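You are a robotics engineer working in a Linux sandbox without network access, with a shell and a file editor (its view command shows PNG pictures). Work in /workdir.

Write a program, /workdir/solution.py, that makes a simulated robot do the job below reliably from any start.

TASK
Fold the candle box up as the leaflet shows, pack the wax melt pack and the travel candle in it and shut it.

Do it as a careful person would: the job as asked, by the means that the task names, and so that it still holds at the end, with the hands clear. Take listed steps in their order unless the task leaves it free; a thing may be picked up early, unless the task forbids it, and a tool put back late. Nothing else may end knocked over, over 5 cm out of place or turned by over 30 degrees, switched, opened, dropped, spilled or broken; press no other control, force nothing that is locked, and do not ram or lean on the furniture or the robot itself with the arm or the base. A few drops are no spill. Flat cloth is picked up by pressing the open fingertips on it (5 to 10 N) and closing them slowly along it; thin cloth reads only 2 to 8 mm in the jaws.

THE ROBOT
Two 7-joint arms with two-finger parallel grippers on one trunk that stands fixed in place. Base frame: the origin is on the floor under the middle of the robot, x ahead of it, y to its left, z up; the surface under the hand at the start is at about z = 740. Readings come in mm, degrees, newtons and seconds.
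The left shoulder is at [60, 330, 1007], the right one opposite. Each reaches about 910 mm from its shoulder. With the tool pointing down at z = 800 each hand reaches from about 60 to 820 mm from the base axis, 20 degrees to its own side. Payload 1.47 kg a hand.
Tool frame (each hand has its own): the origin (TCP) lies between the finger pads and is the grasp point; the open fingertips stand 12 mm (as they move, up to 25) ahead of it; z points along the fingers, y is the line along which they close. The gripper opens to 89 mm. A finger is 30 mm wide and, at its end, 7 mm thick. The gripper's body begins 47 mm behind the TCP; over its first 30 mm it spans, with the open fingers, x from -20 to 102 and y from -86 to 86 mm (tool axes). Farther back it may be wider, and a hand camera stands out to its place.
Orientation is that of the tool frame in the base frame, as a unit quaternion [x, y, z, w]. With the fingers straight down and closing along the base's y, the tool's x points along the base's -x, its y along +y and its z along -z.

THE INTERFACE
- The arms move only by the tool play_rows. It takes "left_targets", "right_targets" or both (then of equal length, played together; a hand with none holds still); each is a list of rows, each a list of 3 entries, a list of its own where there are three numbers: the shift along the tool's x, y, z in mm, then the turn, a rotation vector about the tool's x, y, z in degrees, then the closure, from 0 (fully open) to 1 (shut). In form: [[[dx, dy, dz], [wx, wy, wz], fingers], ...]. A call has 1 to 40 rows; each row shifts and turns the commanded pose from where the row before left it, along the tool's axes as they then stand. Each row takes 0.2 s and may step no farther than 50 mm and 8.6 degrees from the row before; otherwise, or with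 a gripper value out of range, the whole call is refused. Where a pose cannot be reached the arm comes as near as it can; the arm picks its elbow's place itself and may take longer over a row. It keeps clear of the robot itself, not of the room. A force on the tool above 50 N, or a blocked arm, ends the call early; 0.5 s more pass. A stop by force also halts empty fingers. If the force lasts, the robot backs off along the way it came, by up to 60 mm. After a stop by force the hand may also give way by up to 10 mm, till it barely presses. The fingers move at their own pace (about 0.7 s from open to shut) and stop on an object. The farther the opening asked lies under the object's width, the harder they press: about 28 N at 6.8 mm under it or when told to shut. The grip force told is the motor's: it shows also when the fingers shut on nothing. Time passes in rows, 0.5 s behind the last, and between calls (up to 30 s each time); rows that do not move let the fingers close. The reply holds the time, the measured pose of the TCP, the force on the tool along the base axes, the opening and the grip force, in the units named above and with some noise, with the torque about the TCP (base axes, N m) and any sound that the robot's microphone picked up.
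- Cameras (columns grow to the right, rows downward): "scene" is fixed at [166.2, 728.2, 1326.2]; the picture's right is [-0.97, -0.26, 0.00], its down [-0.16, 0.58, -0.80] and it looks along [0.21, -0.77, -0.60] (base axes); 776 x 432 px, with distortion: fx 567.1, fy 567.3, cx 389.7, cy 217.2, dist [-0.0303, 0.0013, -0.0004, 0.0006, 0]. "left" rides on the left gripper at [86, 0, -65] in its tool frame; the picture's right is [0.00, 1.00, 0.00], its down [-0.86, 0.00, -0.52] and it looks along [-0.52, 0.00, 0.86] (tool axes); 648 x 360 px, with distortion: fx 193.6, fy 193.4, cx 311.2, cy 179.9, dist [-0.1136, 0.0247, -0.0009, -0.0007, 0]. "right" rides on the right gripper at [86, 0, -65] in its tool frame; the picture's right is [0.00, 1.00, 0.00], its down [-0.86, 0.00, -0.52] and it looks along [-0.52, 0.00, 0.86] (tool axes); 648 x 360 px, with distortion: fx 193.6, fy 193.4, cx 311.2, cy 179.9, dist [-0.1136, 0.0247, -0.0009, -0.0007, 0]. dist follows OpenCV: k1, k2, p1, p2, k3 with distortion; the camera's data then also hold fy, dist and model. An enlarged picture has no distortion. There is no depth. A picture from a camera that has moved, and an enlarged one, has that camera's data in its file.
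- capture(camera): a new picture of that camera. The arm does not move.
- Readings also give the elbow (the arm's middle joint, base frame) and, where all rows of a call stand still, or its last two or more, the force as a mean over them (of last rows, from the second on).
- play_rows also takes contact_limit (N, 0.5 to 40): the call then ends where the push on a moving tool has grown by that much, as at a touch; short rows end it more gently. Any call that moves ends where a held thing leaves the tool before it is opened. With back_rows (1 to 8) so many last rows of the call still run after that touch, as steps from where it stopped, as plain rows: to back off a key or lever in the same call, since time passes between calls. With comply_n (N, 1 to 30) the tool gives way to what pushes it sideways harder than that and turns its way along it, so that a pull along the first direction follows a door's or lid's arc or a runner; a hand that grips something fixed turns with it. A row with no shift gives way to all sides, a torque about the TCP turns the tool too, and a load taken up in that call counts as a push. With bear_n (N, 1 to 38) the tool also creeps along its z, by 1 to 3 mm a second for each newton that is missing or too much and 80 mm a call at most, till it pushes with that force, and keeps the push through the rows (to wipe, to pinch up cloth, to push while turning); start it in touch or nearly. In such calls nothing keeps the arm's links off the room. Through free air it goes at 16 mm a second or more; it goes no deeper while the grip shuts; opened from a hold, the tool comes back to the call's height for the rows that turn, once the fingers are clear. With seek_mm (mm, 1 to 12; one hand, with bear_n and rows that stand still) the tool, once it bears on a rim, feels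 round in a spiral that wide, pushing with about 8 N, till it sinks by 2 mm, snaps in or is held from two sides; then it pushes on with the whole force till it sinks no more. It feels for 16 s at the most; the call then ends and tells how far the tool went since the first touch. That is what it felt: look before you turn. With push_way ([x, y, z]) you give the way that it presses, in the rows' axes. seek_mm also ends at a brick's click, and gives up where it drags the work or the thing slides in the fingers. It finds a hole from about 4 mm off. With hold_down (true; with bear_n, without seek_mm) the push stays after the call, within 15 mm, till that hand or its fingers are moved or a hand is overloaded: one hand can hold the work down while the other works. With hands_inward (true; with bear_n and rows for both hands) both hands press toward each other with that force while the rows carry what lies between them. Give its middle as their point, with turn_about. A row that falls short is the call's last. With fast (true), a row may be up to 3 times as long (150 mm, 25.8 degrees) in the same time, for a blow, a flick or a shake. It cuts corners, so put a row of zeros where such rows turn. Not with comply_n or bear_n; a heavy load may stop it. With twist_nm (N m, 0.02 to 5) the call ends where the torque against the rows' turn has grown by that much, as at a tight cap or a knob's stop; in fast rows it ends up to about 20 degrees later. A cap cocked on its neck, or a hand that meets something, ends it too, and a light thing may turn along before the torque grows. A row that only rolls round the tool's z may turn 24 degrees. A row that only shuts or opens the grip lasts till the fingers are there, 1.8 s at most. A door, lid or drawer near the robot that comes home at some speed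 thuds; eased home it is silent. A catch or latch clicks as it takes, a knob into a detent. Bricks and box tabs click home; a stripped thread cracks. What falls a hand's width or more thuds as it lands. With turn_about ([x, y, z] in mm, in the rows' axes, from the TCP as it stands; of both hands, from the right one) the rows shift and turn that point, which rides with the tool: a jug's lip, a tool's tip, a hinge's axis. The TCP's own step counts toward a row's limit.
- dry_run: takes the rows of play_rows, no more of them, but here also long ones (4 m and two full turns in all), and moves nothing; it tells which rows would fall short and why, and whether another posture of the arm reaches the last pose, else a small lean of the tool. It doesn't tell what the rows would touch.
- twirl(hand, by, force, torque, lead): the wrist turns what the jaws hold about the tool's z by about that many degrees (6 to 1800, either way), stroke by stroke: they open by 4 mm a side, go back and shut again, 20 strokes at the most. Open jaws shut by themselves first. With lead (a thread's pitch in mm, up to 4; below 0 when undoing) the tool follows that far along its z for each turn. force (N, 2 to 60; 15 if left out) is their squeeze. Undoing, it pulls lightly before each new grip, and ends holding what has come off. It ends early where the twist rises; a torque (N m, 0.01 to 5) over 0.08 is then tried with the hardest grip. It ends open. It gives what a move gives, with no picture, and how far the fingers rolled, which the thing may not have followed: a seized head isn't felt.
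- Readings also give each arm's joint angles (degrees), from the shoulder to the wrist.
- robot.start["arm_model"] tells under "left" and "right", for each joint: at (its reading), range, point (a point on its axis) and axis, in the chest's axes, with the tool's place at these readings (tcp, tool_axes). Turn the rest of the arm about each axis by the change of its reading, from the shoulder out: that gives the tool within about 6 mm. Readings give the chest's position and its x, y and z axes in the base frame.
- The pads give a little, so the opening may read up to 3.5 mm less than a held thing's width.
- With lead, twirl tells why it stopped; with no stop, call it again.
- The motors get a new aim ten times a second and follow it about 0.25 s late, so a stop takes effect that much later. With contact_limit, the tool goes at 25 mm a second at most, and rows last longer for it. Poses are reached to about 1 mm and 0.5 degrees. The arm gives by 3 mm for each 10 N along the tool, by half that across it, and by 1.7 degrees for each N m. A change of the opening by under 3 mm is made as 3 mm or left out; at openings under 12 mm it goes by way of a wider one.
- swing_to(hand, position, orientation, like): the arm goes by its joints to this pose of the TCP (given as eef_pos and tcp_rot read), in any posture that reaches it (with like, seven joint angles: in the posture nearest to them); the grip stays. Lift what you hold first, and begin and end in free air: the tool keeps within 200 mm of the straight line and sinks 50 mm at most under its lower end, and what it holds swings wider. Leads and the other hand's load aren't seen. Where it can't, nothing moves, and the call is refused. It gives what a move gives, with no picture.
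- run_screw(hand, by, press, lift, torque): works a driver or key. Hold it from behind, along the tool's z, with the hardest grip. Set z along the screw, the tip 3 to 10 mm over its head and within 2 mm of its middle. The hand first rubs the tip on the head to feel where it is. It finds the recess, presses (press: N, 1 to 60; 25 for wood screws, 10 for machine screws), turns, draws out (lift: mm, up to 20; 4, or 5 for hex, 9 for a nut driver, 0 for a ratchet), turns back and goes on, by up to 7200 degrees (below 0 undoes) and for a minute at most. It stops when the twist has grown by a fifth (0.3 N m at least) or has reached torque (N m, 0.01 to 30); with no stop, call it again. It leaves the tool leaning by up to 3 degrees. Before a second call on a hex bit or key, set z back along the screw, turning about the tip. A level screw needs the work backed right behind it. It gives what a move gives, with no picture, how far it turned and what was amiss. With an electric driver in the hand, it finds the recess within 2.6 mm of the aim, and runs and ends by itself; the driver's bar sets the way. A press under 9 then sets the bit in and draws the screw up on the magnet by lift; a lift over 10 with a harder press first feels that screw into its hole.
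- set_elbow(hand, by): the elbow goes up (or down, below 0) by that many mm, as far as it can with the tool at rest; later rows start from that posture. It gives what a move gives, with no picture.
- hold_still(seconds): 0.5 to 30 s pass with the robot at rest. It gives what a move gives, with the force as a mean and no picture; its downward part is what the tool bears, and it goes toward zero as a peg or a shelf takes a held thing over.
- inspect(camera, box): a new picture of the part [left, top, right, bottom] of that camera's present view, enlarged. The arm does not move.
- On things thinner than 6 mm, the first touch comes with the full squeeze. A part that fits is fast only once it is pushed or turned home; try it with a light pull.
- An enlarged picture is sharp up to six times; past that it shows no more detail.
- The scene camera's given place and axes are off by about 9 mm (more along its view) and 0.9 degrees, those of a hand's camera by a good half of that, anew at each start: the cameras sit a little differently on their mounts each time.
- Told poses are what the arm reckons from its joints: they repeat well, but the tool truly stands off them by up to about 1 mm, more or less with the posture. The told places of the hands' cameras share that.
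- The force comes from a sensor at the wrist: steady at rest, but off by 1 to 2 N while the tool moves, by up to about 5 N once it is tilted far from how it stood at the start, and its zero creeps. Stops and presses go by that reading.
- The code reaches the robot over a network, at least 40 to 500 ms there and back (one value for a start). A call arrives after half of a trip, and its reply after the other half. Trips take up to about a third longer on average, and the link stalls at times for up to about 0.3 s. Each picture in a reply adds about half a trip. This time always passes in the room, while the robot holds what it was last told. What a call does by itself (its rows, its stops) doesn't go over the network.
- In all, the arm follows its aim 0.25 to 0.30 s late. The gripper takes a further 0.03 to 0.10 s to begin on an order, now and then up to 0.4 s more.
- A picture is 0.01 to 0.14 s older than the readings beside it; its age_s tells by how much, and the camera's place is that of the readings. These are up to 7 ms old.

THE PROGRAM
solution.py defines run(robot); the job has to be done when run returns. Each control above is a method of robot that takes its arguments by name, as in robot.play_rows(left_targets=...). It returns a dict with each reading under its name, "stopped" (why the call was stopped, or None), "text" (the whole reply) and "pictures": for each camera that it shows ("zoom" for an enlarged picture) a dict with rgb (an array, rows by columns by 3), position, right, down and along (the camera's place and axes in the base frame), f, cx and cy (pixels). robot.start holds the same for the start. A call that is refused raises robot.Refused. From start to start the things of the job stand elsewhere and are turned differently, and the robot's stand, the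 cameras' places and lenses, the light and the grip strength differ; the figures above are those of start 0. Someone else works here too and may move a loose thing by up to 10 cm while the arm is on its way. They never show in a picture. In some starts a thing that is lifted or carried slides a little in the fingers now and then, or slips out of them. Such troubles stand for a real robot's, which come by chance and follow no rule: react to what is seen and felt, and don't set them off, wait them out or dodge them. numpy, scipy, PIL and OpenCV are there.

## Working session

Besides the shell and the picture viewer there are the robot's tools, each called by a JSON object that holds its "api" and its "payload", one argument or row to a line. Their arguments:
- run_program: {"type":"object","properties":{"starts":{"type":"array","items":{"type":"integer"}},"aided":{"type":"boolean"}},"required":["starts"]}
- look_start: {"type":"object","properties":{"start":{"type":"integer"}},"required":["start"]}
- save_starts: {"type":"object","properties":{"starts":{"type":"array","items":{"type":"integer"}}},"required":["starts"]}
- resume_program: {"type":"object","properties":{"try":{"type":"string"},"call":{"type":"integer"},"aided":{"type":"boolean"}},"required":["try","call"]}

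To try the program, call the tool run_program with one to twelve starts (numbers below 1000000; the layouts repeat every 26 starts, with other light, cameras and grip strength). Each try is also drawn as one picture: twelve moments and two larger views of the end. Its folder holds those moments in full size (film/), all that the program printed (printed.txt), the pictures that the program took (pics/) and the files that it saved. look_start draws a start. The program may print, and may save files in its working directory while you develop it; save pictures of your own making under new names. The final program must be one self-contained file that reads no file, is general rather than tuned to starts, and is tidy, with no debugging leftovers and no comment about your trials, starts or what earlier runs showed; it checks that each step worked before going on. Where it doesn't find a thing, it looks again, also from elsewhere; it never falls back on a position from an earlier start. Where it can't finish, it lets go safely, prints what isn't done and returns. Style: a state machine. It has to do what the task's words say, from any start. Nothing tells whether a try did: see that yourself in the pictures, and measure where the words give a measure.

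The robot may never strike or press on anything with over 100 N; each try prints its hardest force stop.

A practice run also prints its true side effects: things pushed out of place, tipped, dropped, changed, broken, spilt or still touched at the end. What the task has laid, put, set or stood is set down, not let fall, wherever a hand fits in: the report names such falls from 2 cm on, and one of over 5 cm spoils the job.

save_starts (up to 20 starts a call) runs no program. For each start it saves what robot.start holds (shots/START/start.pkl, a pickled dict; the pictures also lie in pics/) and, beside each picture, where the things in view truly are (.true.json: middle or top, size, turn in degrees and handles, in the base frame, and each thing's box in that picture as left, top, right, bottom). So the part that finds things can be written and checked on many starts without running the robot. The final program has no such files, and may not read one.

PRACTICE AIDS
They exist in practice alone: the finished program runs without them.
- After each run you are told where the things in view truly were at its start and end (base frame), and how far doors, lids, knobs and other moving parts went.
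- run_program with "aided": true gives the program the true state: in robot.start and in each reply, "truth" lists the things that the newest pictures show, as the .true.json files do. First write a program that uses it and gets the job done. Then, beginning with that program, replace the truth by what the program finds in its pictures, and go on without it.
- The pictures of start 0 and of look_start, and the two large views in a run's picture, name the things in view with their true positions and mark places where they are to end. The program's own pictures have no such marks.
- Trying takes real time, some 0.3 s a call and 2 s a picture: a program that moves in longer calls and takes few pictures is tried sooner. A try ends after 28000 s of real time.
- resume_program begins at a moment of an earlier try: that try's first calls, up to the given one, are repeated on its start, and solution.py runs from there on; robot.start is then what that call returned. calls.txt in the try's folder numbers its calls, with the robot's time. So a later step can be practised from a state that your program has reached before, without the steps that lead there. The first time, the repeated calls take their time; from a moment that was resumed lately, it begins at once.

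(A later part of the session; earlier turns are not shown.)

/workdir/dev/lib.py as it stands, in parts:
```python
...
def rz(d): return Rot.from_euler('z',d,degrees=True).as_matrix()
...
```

{"api": "run_program", "payload": {
  "starts": [11],
  "aided": true
}}

```text
start 11: the program ran to its end; ended at 31 s after 23 calls; force stops 0; side effects: none; picture: runs/004_start11/film.png
truly, at the start (base frame, mm): candle box middle [427.0, 68.0, 741.0], turned -176.0 degrees; wax melt pack middle [583.0, -178.0, 752.0], turned -92.0 degrees; candle box inside top [427.0, 66.0, 743.0], turned -176.0 degrees; travel candle middle [569.0, 170.0, 754.0], turned -93.0 degrees; candle box lid flap middle [442.0, -168.0, 741.0], turned to 0.0 degrees (shut 90.0, open 0.0); candle box lid middle [437.0, -94.0, 741.0], turned to -0.0 degrees (shut 90.0, open 0.0); candle box right lid wing middle [359.0, -102.0, 741.0], turned to 0.0 degrees (shut 90.0, open 0.0); candle box left lid wing middle [516.0, -92.0, 741.0], turned to 0.0 degrees (shut 90.0, open 0.0); towel middle [419.0, -311.0, 759.0], its own corners [[326.0, -314.0, 741.0], [409.0, -355.0, 741.0], [543.0, -332.0, 741.0], [490.0, -306.0, 772.0]], 20% lying open; candle box inner wall middle [418.0, 197.0, 741.0], turned to 0.0 degrees (shut 90.0, open 0.0); candle box wall top middle [420.0, 174.0, 741.0], turned to 0.0 degrees (shut 90.0, open 0.0); candle box front wall middle [421.0, 151.0, 741.0], turned to -0.0 degrees (shut 90.0, open 0.0); candle box back wall middle [432.0, -16.0, 741.0], turned to -0.0 degrees (shut 90.0, open 0.0); candle box right front ear middle [333.0, 147.0, 741.0], turned to -0.0 degrees (shut 90.0, open 0.0); candle box left front ear middle [509.0,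 158.0, 741.0], turned to -0.0 degrees (shut 90.0, open 0.0); candle box right back ear middle [344.0, -21.0, 741.0], turned to 0.0 degrees (shut 90.0, open 0.0)
truly, at the end (base frame, mm): candle box middle [427.0, 68.0, 741.0], turned -176.0 degrees; wax melt pack middle [583.0, -178.0, 752.0], turned -92.0 degrees; candle box inside top [427.0, 66.0, 743.0], turned -176.0 degrees; travel candle middle [569.0, 170.0, 754.0], turned -93.0 degrees; towel middle [419.0, -311.0, 759.0], its own corners [[326.0, -314.0, 741.0], [409.0, -355.0, 741.0], [543.0, -332.0, 741.0], [490.0, -306.0, 772.0]], 20% lying open; candle box lid flap middle [442.0, -168.0, 741.0], turned to 0.0 degrees (shut 90.0, open 0.0); candle box right lid wing middle [359.0, -102.0, 741.0], turned to 0.0 degrees (shut 90.0, open 0.0); candle box lid middle [437.0, -94.0, 741.0], turned to -0.0 degrees (shut 90.0, open 0.0); candle box right back ear middle [344.0, -21.0, 741.0], turned to 0.0 degrees (shut 90.0, open 0.0); candle box left lid wing middle [516.0, -92.0, 741.0], turned to 0.0 degrees (shut 90.0, open 0.0); candle box back wall middle [432.0, -16.0, 741.0], turned to -0.0 degrees (shut 90.0, open 0.0); candle box inner wall middle [418.0, 197.0, 741.0], turned to 0.0 degrees (shut 90.0, open 0.0); yellow t-shirt middle [390.0, 386.0, 768.0], its own corners (two of the hem, then the upper outer ends) [[327.0, 404.0, 742.0], [356.0, 317.0, 742.0], [386.0, 290.0, 741.0], [346.0, 468.0, 741.0]], the middle of its top edge [490.0, 365.0, 742.0], 20% lying open; candle box wall top middle [420.0, 174.0, 741.0], turned to 0.0 degrees (shut 90.0, open 0.0); candle box front wall middle [421.0, 151.0, 741.0], turned to -0.0 degrees (shut 90.0, open 0.0); candle box right front ear middle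 [333.0, 147.0, 741.0], turned to -0.0 degrees (shut 90.0, open 0.0)
truly, parts that move: candle box lid flap turns from 90 (shut) to 0 (open) degrees: 0 at the start, 0 to 0 on the way, 0 at the end; candle box lid turns from 90 (shut) to 0 (open) degrees: -0 at the start, -0 to -0 on the way, -0 at the end; candle box right lid wing turns from 90 (shut) to 0 (open) degrees: 0 at the start, 0 to 0 on the way, 0 at the end; candle box left lid wing turns from 90 (shut) to 0 (open) degrees: 0 at the start, 0 to 0 on the way, 0 at the end; candle box inner wall turns from 90 (shut) to 0 (open) degrees: 0 at the start, 0 to 0 on the way, 0 at the end; candle box wall top turns from 90 (shut) to 0 (open) degrees: 0 at the start, 0 to 0 on the way, 0 at the end; candle box front wall turns from 90 (shut) to 0 (open) degrees: -0 at the start, -0 to -0 on the way, -0 at the end; candle box back wall turns from 90 (shut) to 0 (open) degrees: -0 at the start, -0 to -0 on the way, -0 at the end
0, -355.0, 741.0], [543.0, -332.0, 741.0], [490.0, -306.0, 772.0]], 'lies_open': 0.2}, {'name': 'candle box lid flap', 'centre': [442.0, -168.0, 741.0], 'handles': [[442.0, -176.0, 741.0]], 'moves': 'turns', 'axis': [-1.0, -0.06, 0.0], 'pivot': [441.0, -153.0, 741.0], 'now': 0.0, 'shut_open': [90.0, 0.0]}, {'name': 'candle box right lid wing', 'centre': [359.0, -102.0, 741.0], 'handles': [[350.0, -111.0, 741.0]], 'moves': 'turns', 'axis': [-0.06, 1.0, 0.0], 'pivot': [373.0, -99.0, 741.0], 'now': 0.0, 'shut_open': [90.0, 0.0]}, {'name': 'candle box lid', 'centre': [437.0, -94.0, 741.0], 'moves': 'turns', 'axis': [-1.0, -0.06, 0.0], 'pivot': [433.0, -35.0, 741.0], 'now': -0.0, 'shut_open': [90.0, 0.0]}, {'name': 'candle box right back ear', 'centre': [344.0, -21.0, 741.0], 'handles': [[349.0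, -37.0, 741.0]], 'moves': 'turns', 'axis': [-1.0, -0.06, 0.0], 'pivot': [341.0, 1.0, 741.0], 'now': 0.0, 'shut_open': [90.0, 0.0]}, {'name': 'candle box left lid wing', 'centre': [516.0, -92.0, 741.0], 'handles': [[525.0, -100.0, 741.0]], 'moves': 'turns', 'axis': [0.06, -1.0, 0.0], 'pivot': [501.0, -90.0, 741.0], 'now': 0.0, 'shut_open': [90.0, 0.0]}, {'name': 'candle box back wall', 'centre': [432.0, -16.0, 741.0], 'moves': 'turns', 'axis': [-1.0, -0.06, 0.0], 'pivot': [431.0, 4.0, 741.0], 'now': -0.0, 'shut_open': [90.0, 0.0]}, {'name': 'candle box inner wall', 'centre': [418.0, 197.0, 741.0], 'handles': [[418.0, 207.0, 741.0]], 'moves': 'turns', 'axis': [1.0, 0.06, 0.0], 'pivot': [420.0, 177.0, 741.0], 'now': 0.0, 'shut_open': [90.0, 0.0]}, {'name': 'yellow t-shirt', 'centre': [390.0, 386.0, 768.0], 'corners': [[299.0, 464.0, 753.0], [374.0, 276.0, 751.0], [506.0, 338.0, 747.0], [394.0, 486.0, 778.0]], 'top_z': 813.0, 'own_corners': [[327.0, 404.0, 742.0], [356.0, 317.0, 742.0], [386.0, 290.0, 741.0], [346.0, 468.0, 741.0]], 'lies_open': 0.2, 'neck': [490.0, 365.0, 742.0]}, {'name': 'candle box wall top', 'centre': [420.0, 174.0, 741.0], 'moves': 'turns', 'axis': [1.0, 0.06, 0.0], 'pivot': [420.0, 170.0, 741.0], 'now': 0.0, 'shut_open': [90.0, 0.0]}, {'name': 'candle box front wall', 'centre': [421.0, 151.0, 741.0], 'moves': 'turns', 'axis': [1.0, 0.06, 0.0], 'pivot': [423.0, 132.0, 741.0], 'now': -0.0, 'shut_open': [90.0, 0.0]}, {'name': 'candle box right front ear', 'centre': [333.0, 147.0, 741.0], 'handles': [[336.0, 165.0, 741.0]], 'moves': 'turns', 'axis': [1.0, 0.06, 0.0], 'pivot': [334.0, 122.0, 741.0], 'now': -0.0, 'shut_open': [90.0, 0.0]}], 'pictures': {}}
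```

```bash
cd /workdir; python3 -c "import mujoco; print(mujoco.__version__)"; python3 --version; cut -c1-260 runs/004_start11/printed.txt | grep -v -e chest -e elbow | head -150; ls runs/004_start11/pics; cat runs/004_start11/calls.txt
```

```text
3.10.0
Python 3.13.15
t: 1.8
left_eef_pos: [412.9, 209.0, 1068.9]
left_tcp_rot: [0.0, 1.0, 0.0, 0.001]
left_contact_force: [0.0, 0.1, 0.2]
left_ft_torque: [-0.02, -0.01, 0.0]
left_grip_width: 88.7
left_gripper_force: 0.0
left_joint angles: [79.5, -33.0, -45.5, 119.6, -23.0, 85.2, -139.0]
right_eef_pos: [431.1, -168.7, 1040.0]
right_tcp_rot: [-0.002, 1.0, -0.003, 0.001]
right_contact_force: [-0.5, 0.5, 0.4]
right_ft_torque: [-0.06, -0.06, 0.0]
right_grip_width: 88.7
right_gripper_force: 0.1
right_joint angles: [75.4, -21.2, -44.1, 119.4, -15.3, 76.7, -143.2]
right joints allow a turn about the tool's z of: [330.0, -70.0]
the right forearm leant on something, up to 58 N
stops so far: 1
stopped in row 2 (right hand): the arm was blocked (forearm on something outside); the commanded pose is now the measured one [] 1.5415489673614502 16
t: 4.0
left_eef_pos: [470.5, 68.9, 900.2]
left_tcp_rot: [0.0, 1.0, 0.001, 0.0]
left_contact_force: [0.2, 0.0, 0.5]
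left_ft_torque: [0.01, 0.02, 0.0]
left_grip_width: 88.7
left_gripper_force: 0.1
left_joint angles: [90.5, 14.9, -61.2, 119.0, 15.9, 54.8, -159.1]
right_eef_pos: [431.1, -168.4, 1040.1]
right_tcp_rot: [-0.002, 1.0, -0.003, 0.001]
right_contact_force: [-0.6, 0.5, 0.3]
right_ft_torque: [-0.08, -0.07, 0.0]
right_grip_width: 88.7
right_gripper_force: 0.0
right_joint angles: [75.5, -21.1, -44.1, 119.4, -15.3, 76.7, -143.2]
left joints allow a turn about the tool's z of: [20.0, -360.0]
stops so far: 1 [] 3.7207767963409424
0.90 times; it has an f, cx and cy of its own 4.271806478500366
2.42 times; it has an f, cx and cy of its own 4.711038112640381
2.41 times; it has an f, cx and cy of its own 5.158700704574585
1.69 times; it has an f, cx and cy of its own 7.261277675628662
taken
t: 13.0
left_eef_pos: [400.2, 250.6, 999.9]
left_tcp_rot: [0.0, 1.0, 0.0, 0.001]
left_contact_force: [-0.1, -0.3, 0.1]
left_ft_torque: [0.04, -0.02, 0.01]
left_grip_width: 88.7
left_gripper_force: 0.0
left_joint angles: [71.6, -38.9, -46.5, 133.8, -28.0, 76.8, -140.9]
right_eef_pos: [406.1, -184.4, 971.0]
right_tcp_rot: [-0.008, 1.0, -0.011, 0.001]
right_contact_force: [0.0, 0.1, 0.5]
right_ft_torque: [0.0, 0.0, 0.0]
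right_grip_width: 88.7
right_gripper_force: 0.0
right_joint angles: [66.3, -23.2, -38.4, 133.9, -16.7, 66.2, -143.6]
right joints allow a turn about the tool's z of: [340.0, -70.0]
the right forearm leant on something, up to 53 N
hardest press of base, trunk or arm so far: 52 N
stops so far: 3
stopped in row 12 (right hand): the arm was blocked (forearm on something outside); the commanded pose is now the measured one
t: 14.0
left_eef_pos: [400.2, 250.7, 999.8]
left_tcp_rot: [0.0, 1.0, 0.0, 0.001]
left_contact_force: [-0.1, -0.2, 0.0]
left_mean force: [-0.14, -0.24, 0.08]
left_ft_torque: [0.03, -0.02, 0.0]
left_grip_width: 88.7
left_gripper_force: 0.0
left_joint angles: [71.6, -38.9, -46.5, 133.8, -28.0, 76.8, -140.9]
right_eef_pos: [406.2, -184.5, 971.0]
right_tcp_rot: [-0.008, 1.0, -0.011, 0.001]
right_contact_force: [-0.2, 0.1, 0.4]
right_mean force: [-0.13, 0.11, 0.45]
right_ft_torque: [0.0, -0.03, -0.01]
right_grip_width: 88.7
right_gripper_force: 0.0
right_joint angles: [66.3, -23.2, -38.4, 133.9, -16.7, 66.2, -143.6]
the right forearm leant on something, up to 11 N
hardest press of base, trunk or arm so far: 52 N
stops so far: 3
[ 402.5 -185.1  963.4]
t: 18.4
left_eef_pos: [400.3, 250.4, 999.9]
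left_tcp_rot: [0.0, 1.0, 0.0, 0.001]
left_contact_force: [-0.2, 0.3, 0.1]
left_ft_torque: [-0.03, -0.03, 0.0]
left_grip_width: 88.7
left_gripper_force: 0.0
left_joint angles: [71.6, -38.9, -46.5, 133.8, -28.0, 76.8, -140.9]
right_eef_pos: [393.5, -188.1, 937.6]
right_tcp_rot: [-0.018, 1.0, -0.018, -0.003]
right_contact_force: [-0.7, 0.4, 0.5]
right_ft_torque: [-0.04, -0.11, 0.0]
right_grip_width: 44.4
right_gripper_force: 0.0
right_joint angles: [61.2, -21.8, -34.5, 139.5, -15.9, 61.1, -145.3]
right joints allow a turn about the tool's z of: [340.0, -70.0]
the right forearm leant on something, up to 57 N
hardest press of base, trunk or arm so far: 56 N
stops so far: 6
stopped in row 6 (right hand): the arm was blocked (forearm on something outside); the commanded pose is now the measured one
t: 19.4
left_eef_pos: [400.3, 250.4, 999.9]
left_tcp_rot: [0.0, 1.0, 0.0, 0.001]
left_contact_force: [-0.2, 0.0, 0.0]
left_mean force: [-0.17, 0.08, -0.01]
left_ft_torque: [0.0, -0.03, 0.0]
left_grip_width: 88.7
left_gripper_force: 0.2
left_joint angles: [71.6, -38.9, -46.5, 133.8, -28.0, 76.8, -140.9]
right_eef_pos: [393.6, -188.2, 937.8]
right_tcp_rot: [-0.018, 1.0, -0.018, -0.003]
right_contact_force: [-0.6, 0.4, 0.6]
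right_mean force: [-0.73, 0.24, 0.55]
right_ft_torque: [-0.04, -0.09, 0.0]
right_grip_width: 44.4
right_gripper_force: 0.1
right_joint angles: [61.2, -21.9, -34.6, 139.5, -15.9, 61.1, -145.3]
hardest press of base, trunk or arm so far: 56 N
stops so far: 6
[ 380.7 -200.1  909. ]
t: 28.3
left_eef_pos: [400.1, 250.3, 999.8]
left_tcp_rot: [0.0, 1.0, 0.0, 0.001]
left_contact_force: [-0.2, -0.3, 0.1]
left_ft_torque: [0.05, -0.03, 0.0]
left_grip_width: 88.7
left_gripper_force: 0.0
left_joint angles: [71.6, -38.9, -46.5, 133.8, -28.0, 76.8, -140.9]
right_eef_pos: [337.3, -243.3, 764.5]
right_tcp_rot: [-0.003, 1.0, -0.002, -0.002]
right_contact_force: [-1.0, -0.3, 3.1]
right_ft_torque: [-0.08, -0.05, -0.02]
right_grip_width: 0.0
right_gripper_force: 20.5
right_joint angles: [58.5, -8.3, -45.1, 164.9, -16.2, 22.0, -151.5]
right joints allow a turn about the tool's z of: [340.0, -60.0]
the right forearm leant on something, up to 18 N
hardest press of base, trunk or arm so far: 56 N
stops so far: 8
stopped in row 31 (right hand): the force on the tool changed by as much as was asked; the commanded pose now lies on the row's line, as far along as the tool got
t: 29.4
left_eef_pos: [400.1, 250.3, 999.8]
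left_tcp_rot: [0.0, 1.0, 0.0, 0.001]
left_contact_force: [-0.1, -0.3, 0.1]
left_mean force: [-0.18, -0.28, 0.18]
left_ft_torque: [0.04, -0.02, 0.0]
left_grip_width: 88.7
left_gripper_force: 0.0
000_left.json
000_left.png
000_right.json
000_right.png
000_scene.json
000_scene.png
003_zoom.json
003_zoom.png
004_zoom.json
004_zoom.png
005_zoom.json
005_zoom.png
008_zoom.json
008_zoom.png
010_scene.json
010_scene.png
011_zoom.json
011_zoom.png
1 1.8 s play_rows
2 4.0 s play_rows
3 4.1 s inspect
4 4.2 s inspect
5 4.3 s inspect
6 5.6 s play_rows
7 5.7 s inspect
8 8.0 s play_rows
9 8.0 s capture
10 8.2 s inspect
11 10.1 s play_rows
12 13.0 s play_rows
13 14.0 s hold_still
14 15.0 s play_rows
15 15.9 s play_rows
16 18.4 s play_rows
17 19.4 s hold_still
18 20.6 s play_rows
19 21.6 s play_rows
20 28.3 s play_rows
21 29.4 s hold_still
22 30.4 s play_rows
23 30.5 s dry_run
```

View /workdir/runs/004_start11/film.png

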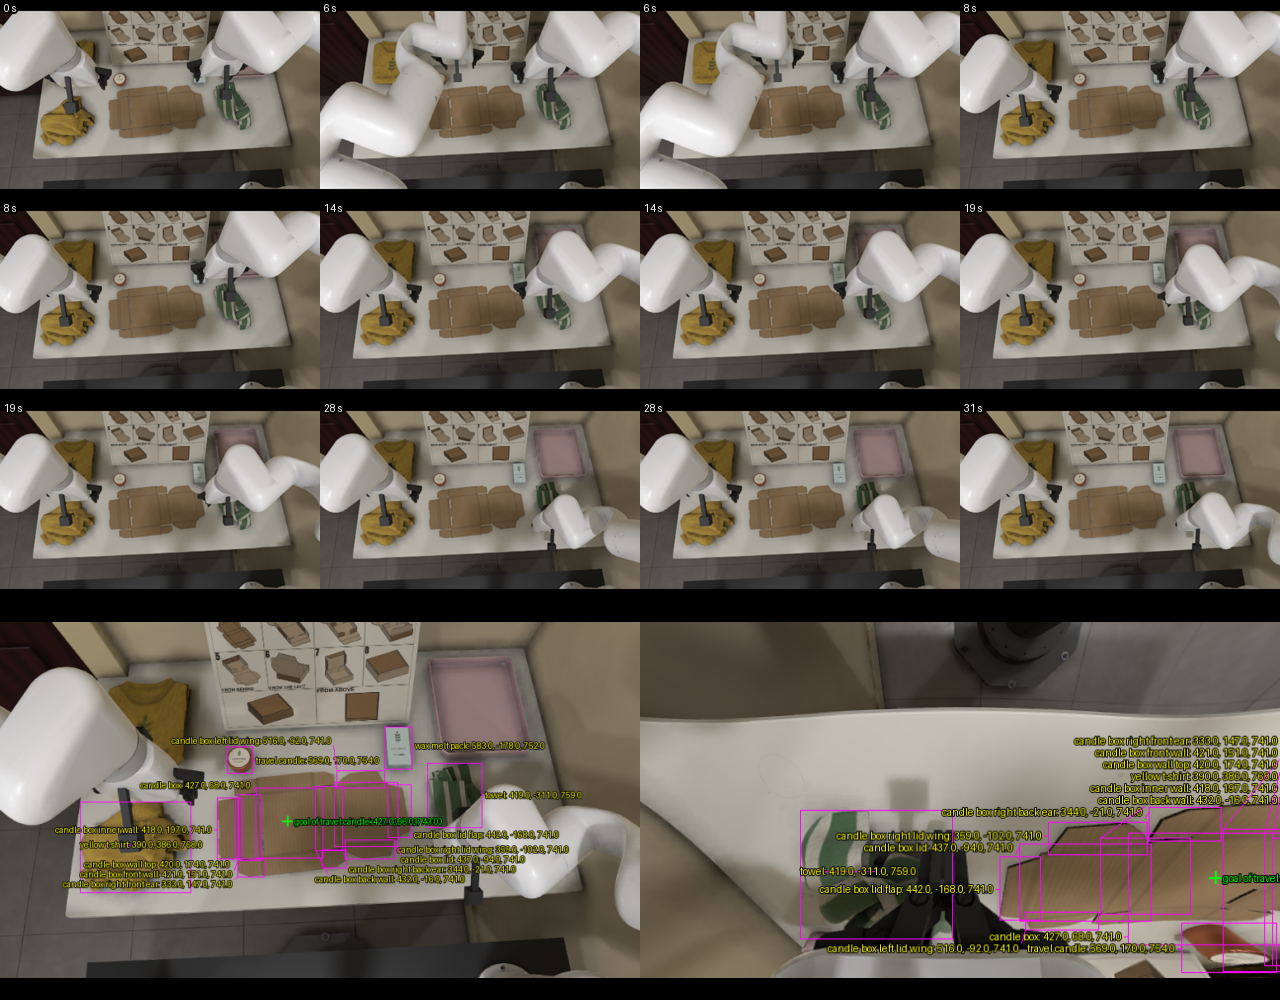

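```bash
cd /workdir; grep -e right_elbow runs/004_start11/printed.txt | cut -c1-200; tail -32 runs/004_start11/printed.txt | cut -c1-900 | grep -v -e chest -e left_; cat > /tmp/a.py <<'E'
import pickle, json, numpy as np, cv2
for i in range(26):
    s=pickle.load(open(f'shots/{i}/start.pkl','rb'))
    print(i,s['left_elbow'],s['left_joint angles'],s['right_elbow'],s['right_joint angles'])
i=[cv2.imread(f'runs/004_start11/pics/{n}_zoom.png') for n in ('003','004','005','008')]
print([x.shape for x in i])
cv2.imwrite('/tmp/l.png',np.vstack([np.hstack(i[0:2]),np.hstack(i[2:4])]))
E
python3 /tmp/a.py
```

```text
right_elbow: [78.2, -408.0, 1294.1]
right_elbow: [78.1, -407.0, 1293.9]
right_elbow: [59.1, -413.9, 1293.2]
right_elbow: [59.1, -413.9, 1293.2]
right_elbow: [53.1, -405.1, 1294.9]
right_elbow: [53.1, -405.1, 1294.9]
right_elbow: [89.0, -353.9, 1301.9]
right_elbow: [89.0, -353.9, 1301.9]
right joints allow a turn about the tool's z of: [340.0, -60.0]
the right forearm leant on something, up to 18 N
hardest press of base, trunk or arm so far: 56 N
stops so far: 8
stopped in row 31 (right hand): the force on the tool changed by as much as was asked; the commanded pose now lies on the row's line, as far along as the tool got
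t: 29.4
right_eef_pos: [337.6, -243.2, 764.5]
right_tcp_rot: [-0.003, 1.0, -0.002, -0.002]
right_contact_force: [-0.6, 0.3, 0.8]
right_mean force: [-0.81, 0.22, 1.03]
right_ft_torque: [-0.03, -0.05, 0.0]
right_grip_width: 0.0
right_gripper_force: 20.4
right_joint angles: [58.6, -8.2, -45.2, 164.8, -16.1, 22.0, -151.6]
right_elbow: [89.0, -353.9, 1301.9]
hardest press of base, trunk or arm so far: 56 N
stops so far: 8
[ 330.5 -249.9  799.7]
{'stopped': None, 'text': 'every row is in reach', 'every row is in reach': '', 'truth': [{'name': 'candle box', 'centre': [427.0, 68.0, 741.0], 'size': [138.0, 128.0, 3.0], 'yaw': -176.0, 'tilt': 0, 'foot_top_z': [740.0, 743.0]}, {'name': 'wax melt pack', 'centre': [583.0, -178.0, 752.0], 'size': [50.0, 92.0, 24.0], 'yaw': -92.0, 'tilt': 0, 'foot_top_z': [740.0, 764.0]}, {'name': 'candle box inside', 'top': [427.0, 66.0, 743.0], 'size': [111.0, 91.0], 'yaw': -176.0}, {'name': 'travel candle', 'centre': [569.0, 170.0, 754.0], 'size': [54.0, 54.0, 28.0], 'yaw': -93.0, 'tilt': 0, 'foot_top_z': [740.0, 768.0]}, {'name': 'towel', 'centre': [419.0, -311.0, 759.0], 'corners': [[326.0, -314.0, 741.0], [348.0, -372.0, 741.0], [543.0, -332.0, 741.0], [524.0, -249.0, 742.0]], 'top_z': 809.0, 'own_corners': [[326.0, -314.0, 741.0], [409.0, -355.0, 741.0], [543.0, -332.0, 741.0], [490.0, -306.0, 772
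0 [-4.9, 426.1, 1281.1] [45.4, -31.8, -24.0, 124.2, -12.4, 85.4, -154.3] [127.1, -288.1, 1294.0] [21.1, 5.4, 16.6, 103.9, -1.7, 70.9, -141.8]
1 [18.0, 444.0, 1279.2] [56.6, -32.1, -32.1, 126.7, -16.5, 81.6, -148.9] [52.0, -344.0, 1304.0] [43.8, -13.0, -5.0, 112.6, -1.1, 80.4, -140.9]
2 [79.9, 374.9, 1300.8] [68.4, -14.1, -42.7, 113.0, -9.8, 77.6, -151.4] [40.0, -405.9, 1294.2] [60.3, -24.3, -22.1, 119.8, -8.9, 82.9, -138.8]
3 [52.9, 351.9, 1303.9] [39.3, -13.6, -14.0, 124.0, -3.5, 69.3, -153.0] [95.1, -373.8, 1299.0] [76.7, -12.2, -57.8, 120.6, -11.3, 66.4, -155.9]
4 [-15.1, 451.1, 1268.9] [48.5, -37.3, -26.9, 126.6, -16.0, 87.7, -152.8] [35.0, -357.9, 1302.0] [41.3, -17.3, -4.8, 116.4, -1.6, 80.8, -143.1]
5 [66.1, 458.9, 1274.9] [76.5, -32.3, -43.1, 118.0, -21.5, 87.0, -140.7] [90.9, -407.0, 1293.0] [83.1, -20.9, -49.2, 115.3, -16.0, 79.1, -141.1]
6 [73.0, 333.1, 1304.1] [40.6, -8.4, -12.0, 117.8, -1.9, 70.5, -150.7] [53.9, -495.9, 1254.2] [75.6, -40.9, -41.8, 121.8, -26.0, 90.9, -139.0]
7 [77.0, 320.9, 1304.0] [-35.9, -7.8, 19.2, 116.7, 2.7, 70.7, 162.2] [111.1, -295.1, 1297.9] [31.4, 1.8, 3.8, 103.7, -0.2, 74.4, -144.9]
8 [37.8, 364.9, 1302.0] [39.0, -17.3, -14.7, 119.3, -4.4, 77.5, -154.0] [81.0, -450.9, 1278.0] [80.8, -29.9, -49.5, 125.8, -22.9, 75.6, -138.7]
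9 [38.9, 410.9, 1292.9] [61.3, -25.2, -23.1, 121.1, -9.7, 82.4, -138.5] [101.0, -357.8, 1299.9] [79.3, -8.9, -60.5, 120.3, -8.6, 64.4, -157.2]
10 [32.0, 225.9, 1284.1] [-56.1, -27.8, 42.2, 125.5, 18.9, 76.5, 158.1] [109.9, -295.8, 1297.9] [29.4, 1.6, 5.2, 107.8, -0.2, 70.6, -145.3]
11 [72.9, 463.0, 1273.1] [79.5, -33.0, -45.5, 119.6, -23.0, 85.2, -139.0] [91.0, -410.0, 1292.1] [83.1, -21.5, -49.5, 117.1, -16.6, 77.7, -141.0]
12 [-17.0, 227.1, 1276.0] [-42.3, -34.1, 27.4, 127.5, 15.1, 83.8, 159.4] [133.9, -280.0, 1291.0] [26.5, 7.4, 13.2, 89.7, -1.8, 83.1, -140.2]
13 [60.0, 408.1, 1293.9] [60.9, -20.3, -46.4, 125.1, -15.5, 69.9, -158.2] [76.1, -332.0, 1304.1] [41.6, -7.7, -13.3, 121.6, -2.0, 65.9, -150.8]
14 [48.2, 363.0, 1303.0] [34.6, -14.8, -23.1, 122.2, -6.0, 71.6, -165.8] [120.0, -303.1, 1296.8] [12.3, 2.6, 15.0, 106.6, -0.7, 70.9, -152.8]
15 [60.1, 425.0, 1288.9] [66.4, -24.2, -45.8, 115.2, -17.3, 82.7, -154.4] [76.0, -344.8, 1304.1] [52.4, -9.7, -24.2, 122.8, -4.3, 66.1, -149.7]
16 [79.1, 495.2, 1254.0] [83.4, -40.2, -46.7, 120.6, -28.1, 89.5, -135.3] [76.0, -326.8, 1303.8] [36.9, -7.2, -7.9, 116.5, -1.1, 70.7, -150.4]
17 [43.9, 488.9, 1258.0] [71.9, -39.6, -40.1, 122.4, -24.2, 90.0, -141.2] [86.1, -314.9, 1302.9] [30.4, -4.3, 0.1, 113.2, 0.0, 71.2, -149.4]
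18 [95.1, 232.0, 1285.9] [-83.0, -23.0, 63.0, 118.9, 21.2, 73.1, 151.6] [118.9, -293.0, 1296.0] [21.1, 3.4, 14.6, 110.0, -1.0, 66.7, -144.0]
19 [77.1, 454.9, 1277.1] [76.1, -28.2, -62.5, 124.2, -26.3, 71.6, -154.4] [82.1, -317.1, 1304.0] [27.6, -5.2, 2.0, 116.7, 0.2, 68.5, -150.5]
20 [57.8, 337.1, 1305.0] [31.9, -11.0, -5.1, 113.6, -1.1, 77.4, -153.1] [92.2, -400.0, 1295.0] [83.3, -19.4, -49.8, 116.4, -15.1, 76.8, -141.4]
21 [54.0, 350.8, 1304.0] [39.8, -13.3, -13.7, 119.5, -3.2, 73.4, -152.6] [39.0, -457.1, 1274.8] [65.8, -32.9, -38.3, 126.8, -20.1, 80.6, -144.5]
22 [66.0, 477.9, 1265.0] [78.2, -36.4, -44.4, 121.1, -24.6, 87.0, -138.7] [51.8, -335.0, 1305.1] [37.7, -12.0, 1.0, 113.7, 0.2, 78.3, -141.4]
23 [116.0, 316.1, 1298.9] [4.2, 1.1, 10.9, 111.3, -0.2, 67.7, -164.8] [75.1, -349.1, 1304.0] [56.0, -10.6, -26.0, 112.1, -4.9, 77.5, -148.6]
24 [61.1, 489.1, 1258.8] [74.2, -36.7, -57.7, 129.6, -31.5, 74.6, -147.9] [167.1, -332.1, 1284.8] [-21.0, 12.6, 44.6, 104.5, -9.6, 66.8, -153.4]
25 [79.9, 433.7, 1285.1] [76.8, -25.0, -54.6, 122.3, -21.0, 73.9, -148.9] [82.9, -444.0, 1280.9] [81.3, -28.3, -49.9, 125.1, -22.0, 75.1, -139.0]
[(359, 648, 3), (359, 648, 3), (359, 648, 3), (359, 648, 3)]
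```

View /tmp/l.png

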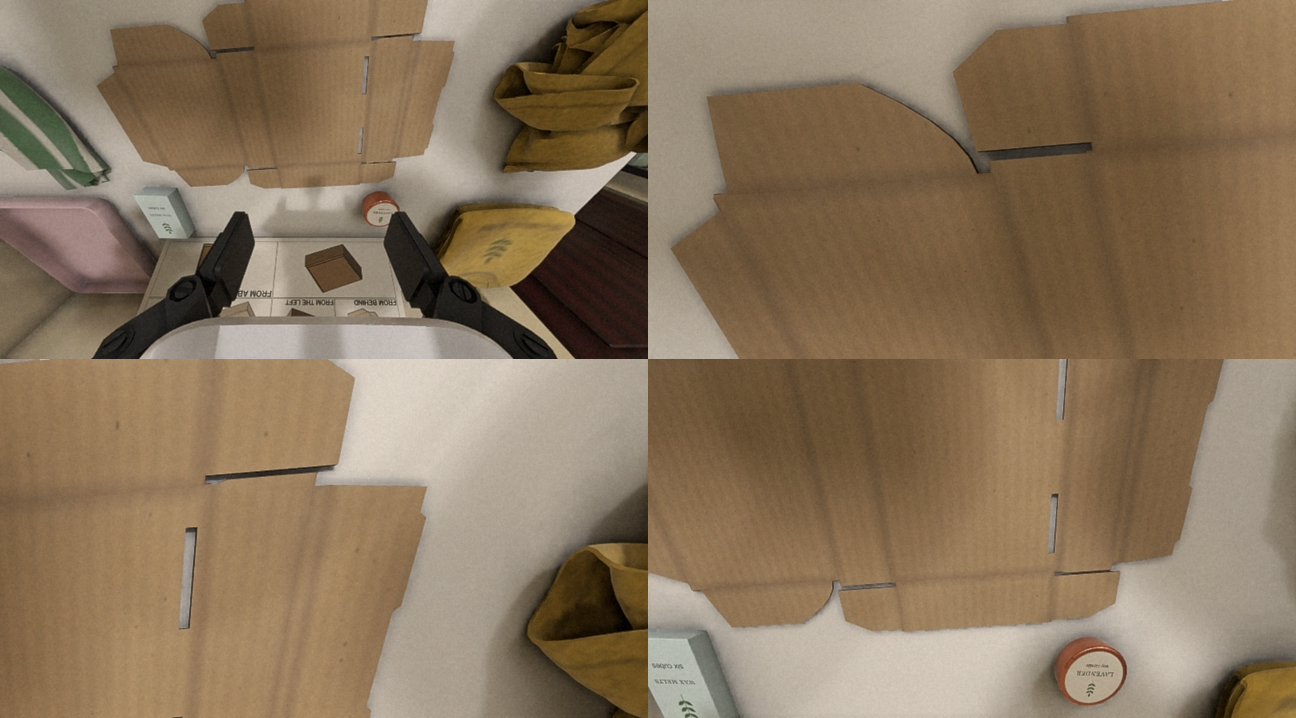

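```bash
cd /workdir; cat > dev/cam.py <<'E'
import numpy as np, cv2, json, pickle
def load(path):
    d=json.load(open(path.replace('.png','.json'))); d={k:(np.array(v,float) if isinstance(v,list) else v) for k,v in d.items()}
    d['rgb']=cv2.imread(path)[:,:,::-1].copy(); return d
def proj(c,P):
    P=np.asarray(P,float); Q=(P-c['position'])@np.array([c['right'],c['down'],c['along']]).T
    z=np.maximum(Q[...,2],1e-3); x=Q[...,0]/z; y=Q[...,1]/z
    if 'dist' in c:
        k1,k2,p1,p2,k3=c['dist']; r=x*x+y*y; f=1+k1*r+k2*r*r+k3*r**3
        x,y=x*f+2*p1*x*y+p2*(r+2*x*x),y*f+p1*(r+2*y*y)+2*p2*x*y
    return np.stack([c['f']*x+c['cx'],c.get('fy',c['f'])*y+c['cy']],-1)
def warp(c,P):
    uv=proj(c,P).astype(np.float32)
    return cv2.remap(c['rgb'],uv[...,0],uv[...,1],cv2.INTER_LINEAR)
E
cat > /tmp/a.py <<'E'
import sys; sys.path.insert(0,'dev')
from cam import *
ims=[]
for i in [0,3,4,6,7,12,18,19,22,24,25,11]:
    c=load(f'shots/{i}/pics/000_scene.png')
    X,Y=np.meshgrid(np.arange(1000,0,-2.5),np.arange(700,-800,-2.5),indexing='ij')
    im=warp(c,np.stack([X,Y,740+0*X],-1))[:,:,::-1].copy()
    for x in range(0,1000,200): cv2.line(im,(0,int((1000-x)/2.5)),(600,int((1000-x)/2.5)),(0,0,255),1)
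    for y in range(-600,700,200): cv2.line(im,(int((700-y)/2.5),0),(int((700-y)/2.5),400),(0,0,255) if y else (255,0,0),1)
    cv2.putText(im,str(i),(5,25),0,1,(0,255,0),2)
    ims.append(im)
cv2.imwrite('/tmp/l.png',np.vstack([np.hstack(ims[k*3:k*3+3]) for k in range(4)]))
for i in range(26):
    T={}
    for c in ['scene','left','right']:
        for t in json.load(open(f'shots/{i}/pics/000_{c}.true.json'))['things']: T[t['name']]=t
    print(i,[(k,v['centre'][:2]) for k,v in T.items() if 'candle' not in k and 'wax' not in k])
E
python3 /tmp/a.py
```

```text
0 [('box leaflet', [688.0, 72.0])]
1 [('yellow t-shirt', [390.0, 436.0])]
2 [('yellow t-shirt', [390.0, 336.0])]
3 [('yellow t-shirt', [440.0, 286.0]), ('towel', [469.0, -411.0])]
4 [('yellow t-shirt', [440.0, 436.0]), ('towel', [469.0, -261.0])]
5 [('towel', [419.0, -311.0]), ('yellow t-shirt', [390.0, 386.0])]
6 [('yellow t-shirt', [440.0, 286.0])]
7 [('folded yellow t-shirt', [630.0, 432.0]), ('yellow t-shirt', [340.0, 436.0]), ('box leaflet', [691.0, 42.0]), ('towel', [369.0, -261.0])]
8 [('yellow t-shirt', [440.0, 286.0])]
9 [('towel', [419.0, -361.0]), ('box leaflet', [745.0, -69.0])]
10 [('yellow t-shirt', [390.0, 436.0]), ('towel', [419.0, -261.0])]
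11 [('towel', [419.0, -311.0])]
12 [('yellow t-shirt', [340.0, 436.0]), ('box leaflet', [697.0, 63.0])]
13 [('towel', [369.0, -261.0]), ('yellow t-shirt', [340.0, 436.0])]
14 [('towel', [469.0, -261.0]), ('yellow t-shirt', [440.0, 436.0])]
15 [('yellow t-shirt', [440.0, 336.0]), ('towel', [469.0, -361.0])]
16 [('towel', [519.0, -311.0]), ('yellow t-shirt', [490.0, 386.0])]
17 [('towel', [519.0, -261.0])]
18 [('yellow t-shirt', [390.0, 436.0]), ('folded yellow t-shirt', [670.0, 428.0]), ('towel', [419.0, -261.0])]
19 [('yellow t-shirt', [340.0, 386.0]), ('folded yellow t-shirt', [630.0, 381.0]), ('box leaflet', [693.0, 10.0])]
20 [('towel', [469.0, -311.0])]
21 [('yellow t-shirt', [440.0, 336.0]), ('towel', [469.0, -361.0])]
22 []
23 [('yellow t-shirt', [390.0, 336.0]), ('folded yellow t-shirt', [680.0, 331.0])]
24 [('towel', [519.0, -261.0]), ('yellow t-shirt', [490.0, 436.0])]
25 [('yellow t-shirt', [390.0, 336.0]), ('towel', [419.0, -361.0])]
```

View /tmp/l.png

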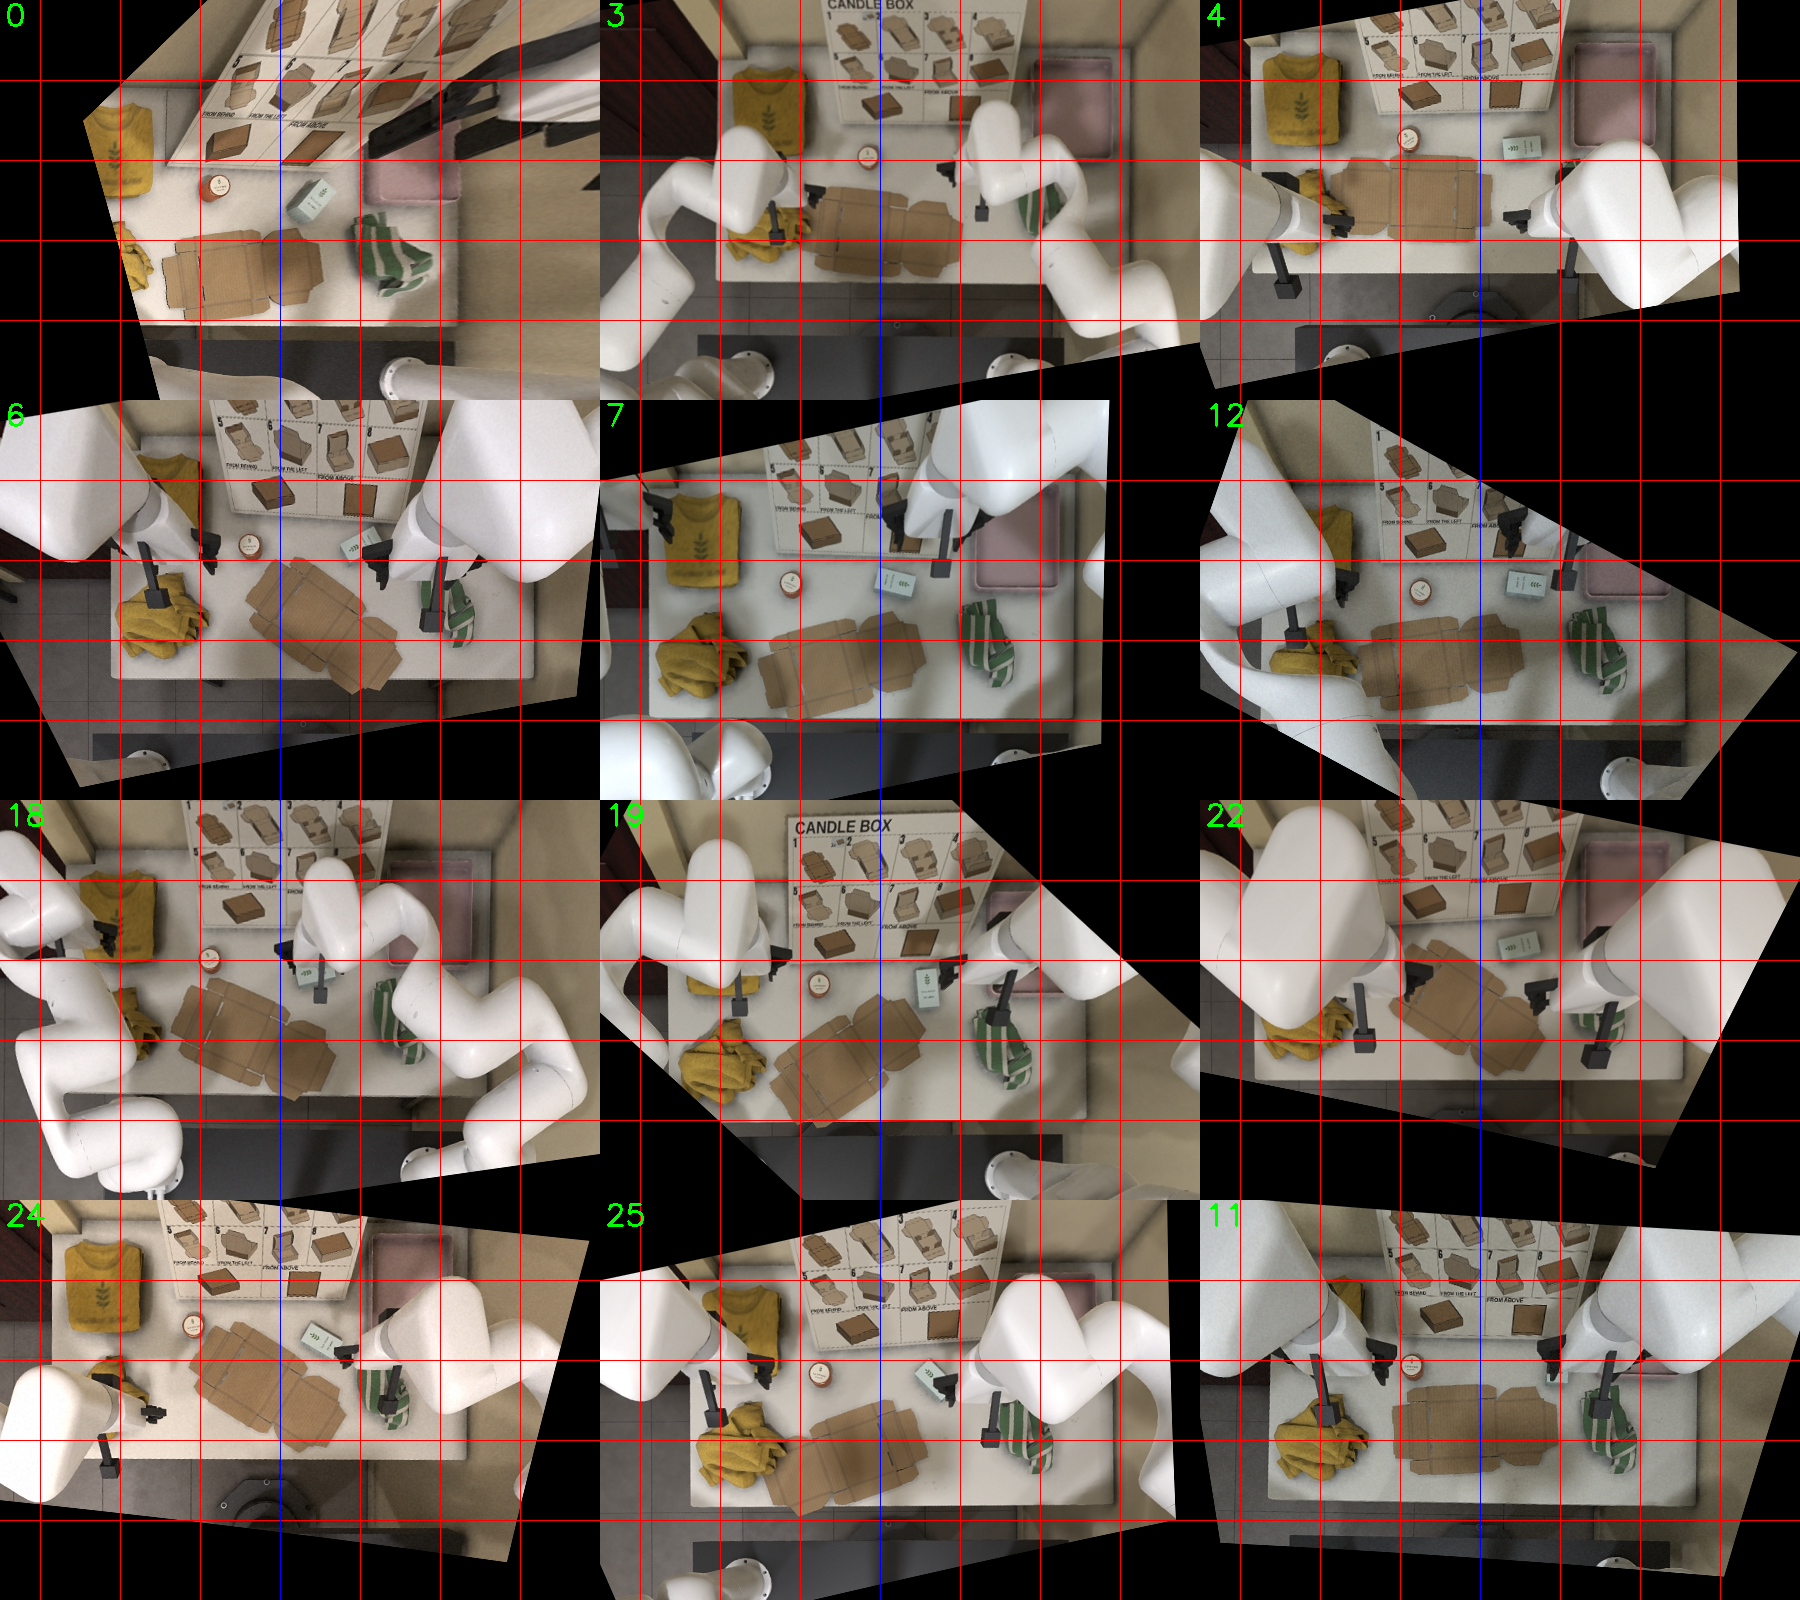

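```bash
cd /workdir; cat > /tmp/a.py <<'E'
import sys; sys.path.insert(0,'dev')
from cam import *
from lib import rz
R=rz(-176.3); o=np.array([427.,68,743])
S=4
Xb,Yb=np.meshgrid(np.arange(-130,130,1/S),np.arange(-170,270,1/S),indexing='ij')
P=o+np.stack([Xb,Yb,0*Xb],-1)@R.T
out=None
for n in ('003','008','004','005'):
    c=load(f'runs/004_start11/pics/{n}_zoom.png')
    im=warp(c,P)[:,:,::-1].copy()
    if out is None: out=im
    elif n!='008':
        m=cv2.erode((im.min(2)>0).astype(np.uint8),np.ones((9,9)))>0
        out[m]=im[m]
im=out
for x in range(-120,130,10): 
    cv2.line(im,(0,(x+130)*S),(14 if x%50 else 1760,(x+130)*S),(255,0,0),1); cv2.putText(im,str(x),(16,(x+130)*S+4),0,.4,(0,0,255),1)
for y in range(-160,270,10): 
    cv2.line(im,((y+170)*S,0),((y+170)*S,14 if y%50 else 1040),(255,0,0),1); cv2.putText(im,str(y),((y+170)*S-12,26),0,.35,(0,0,255),1)
cv2.imwrite('/tmp/l.png',im)
E
python3 /tmp/a.py
```

```text
(no output)
```

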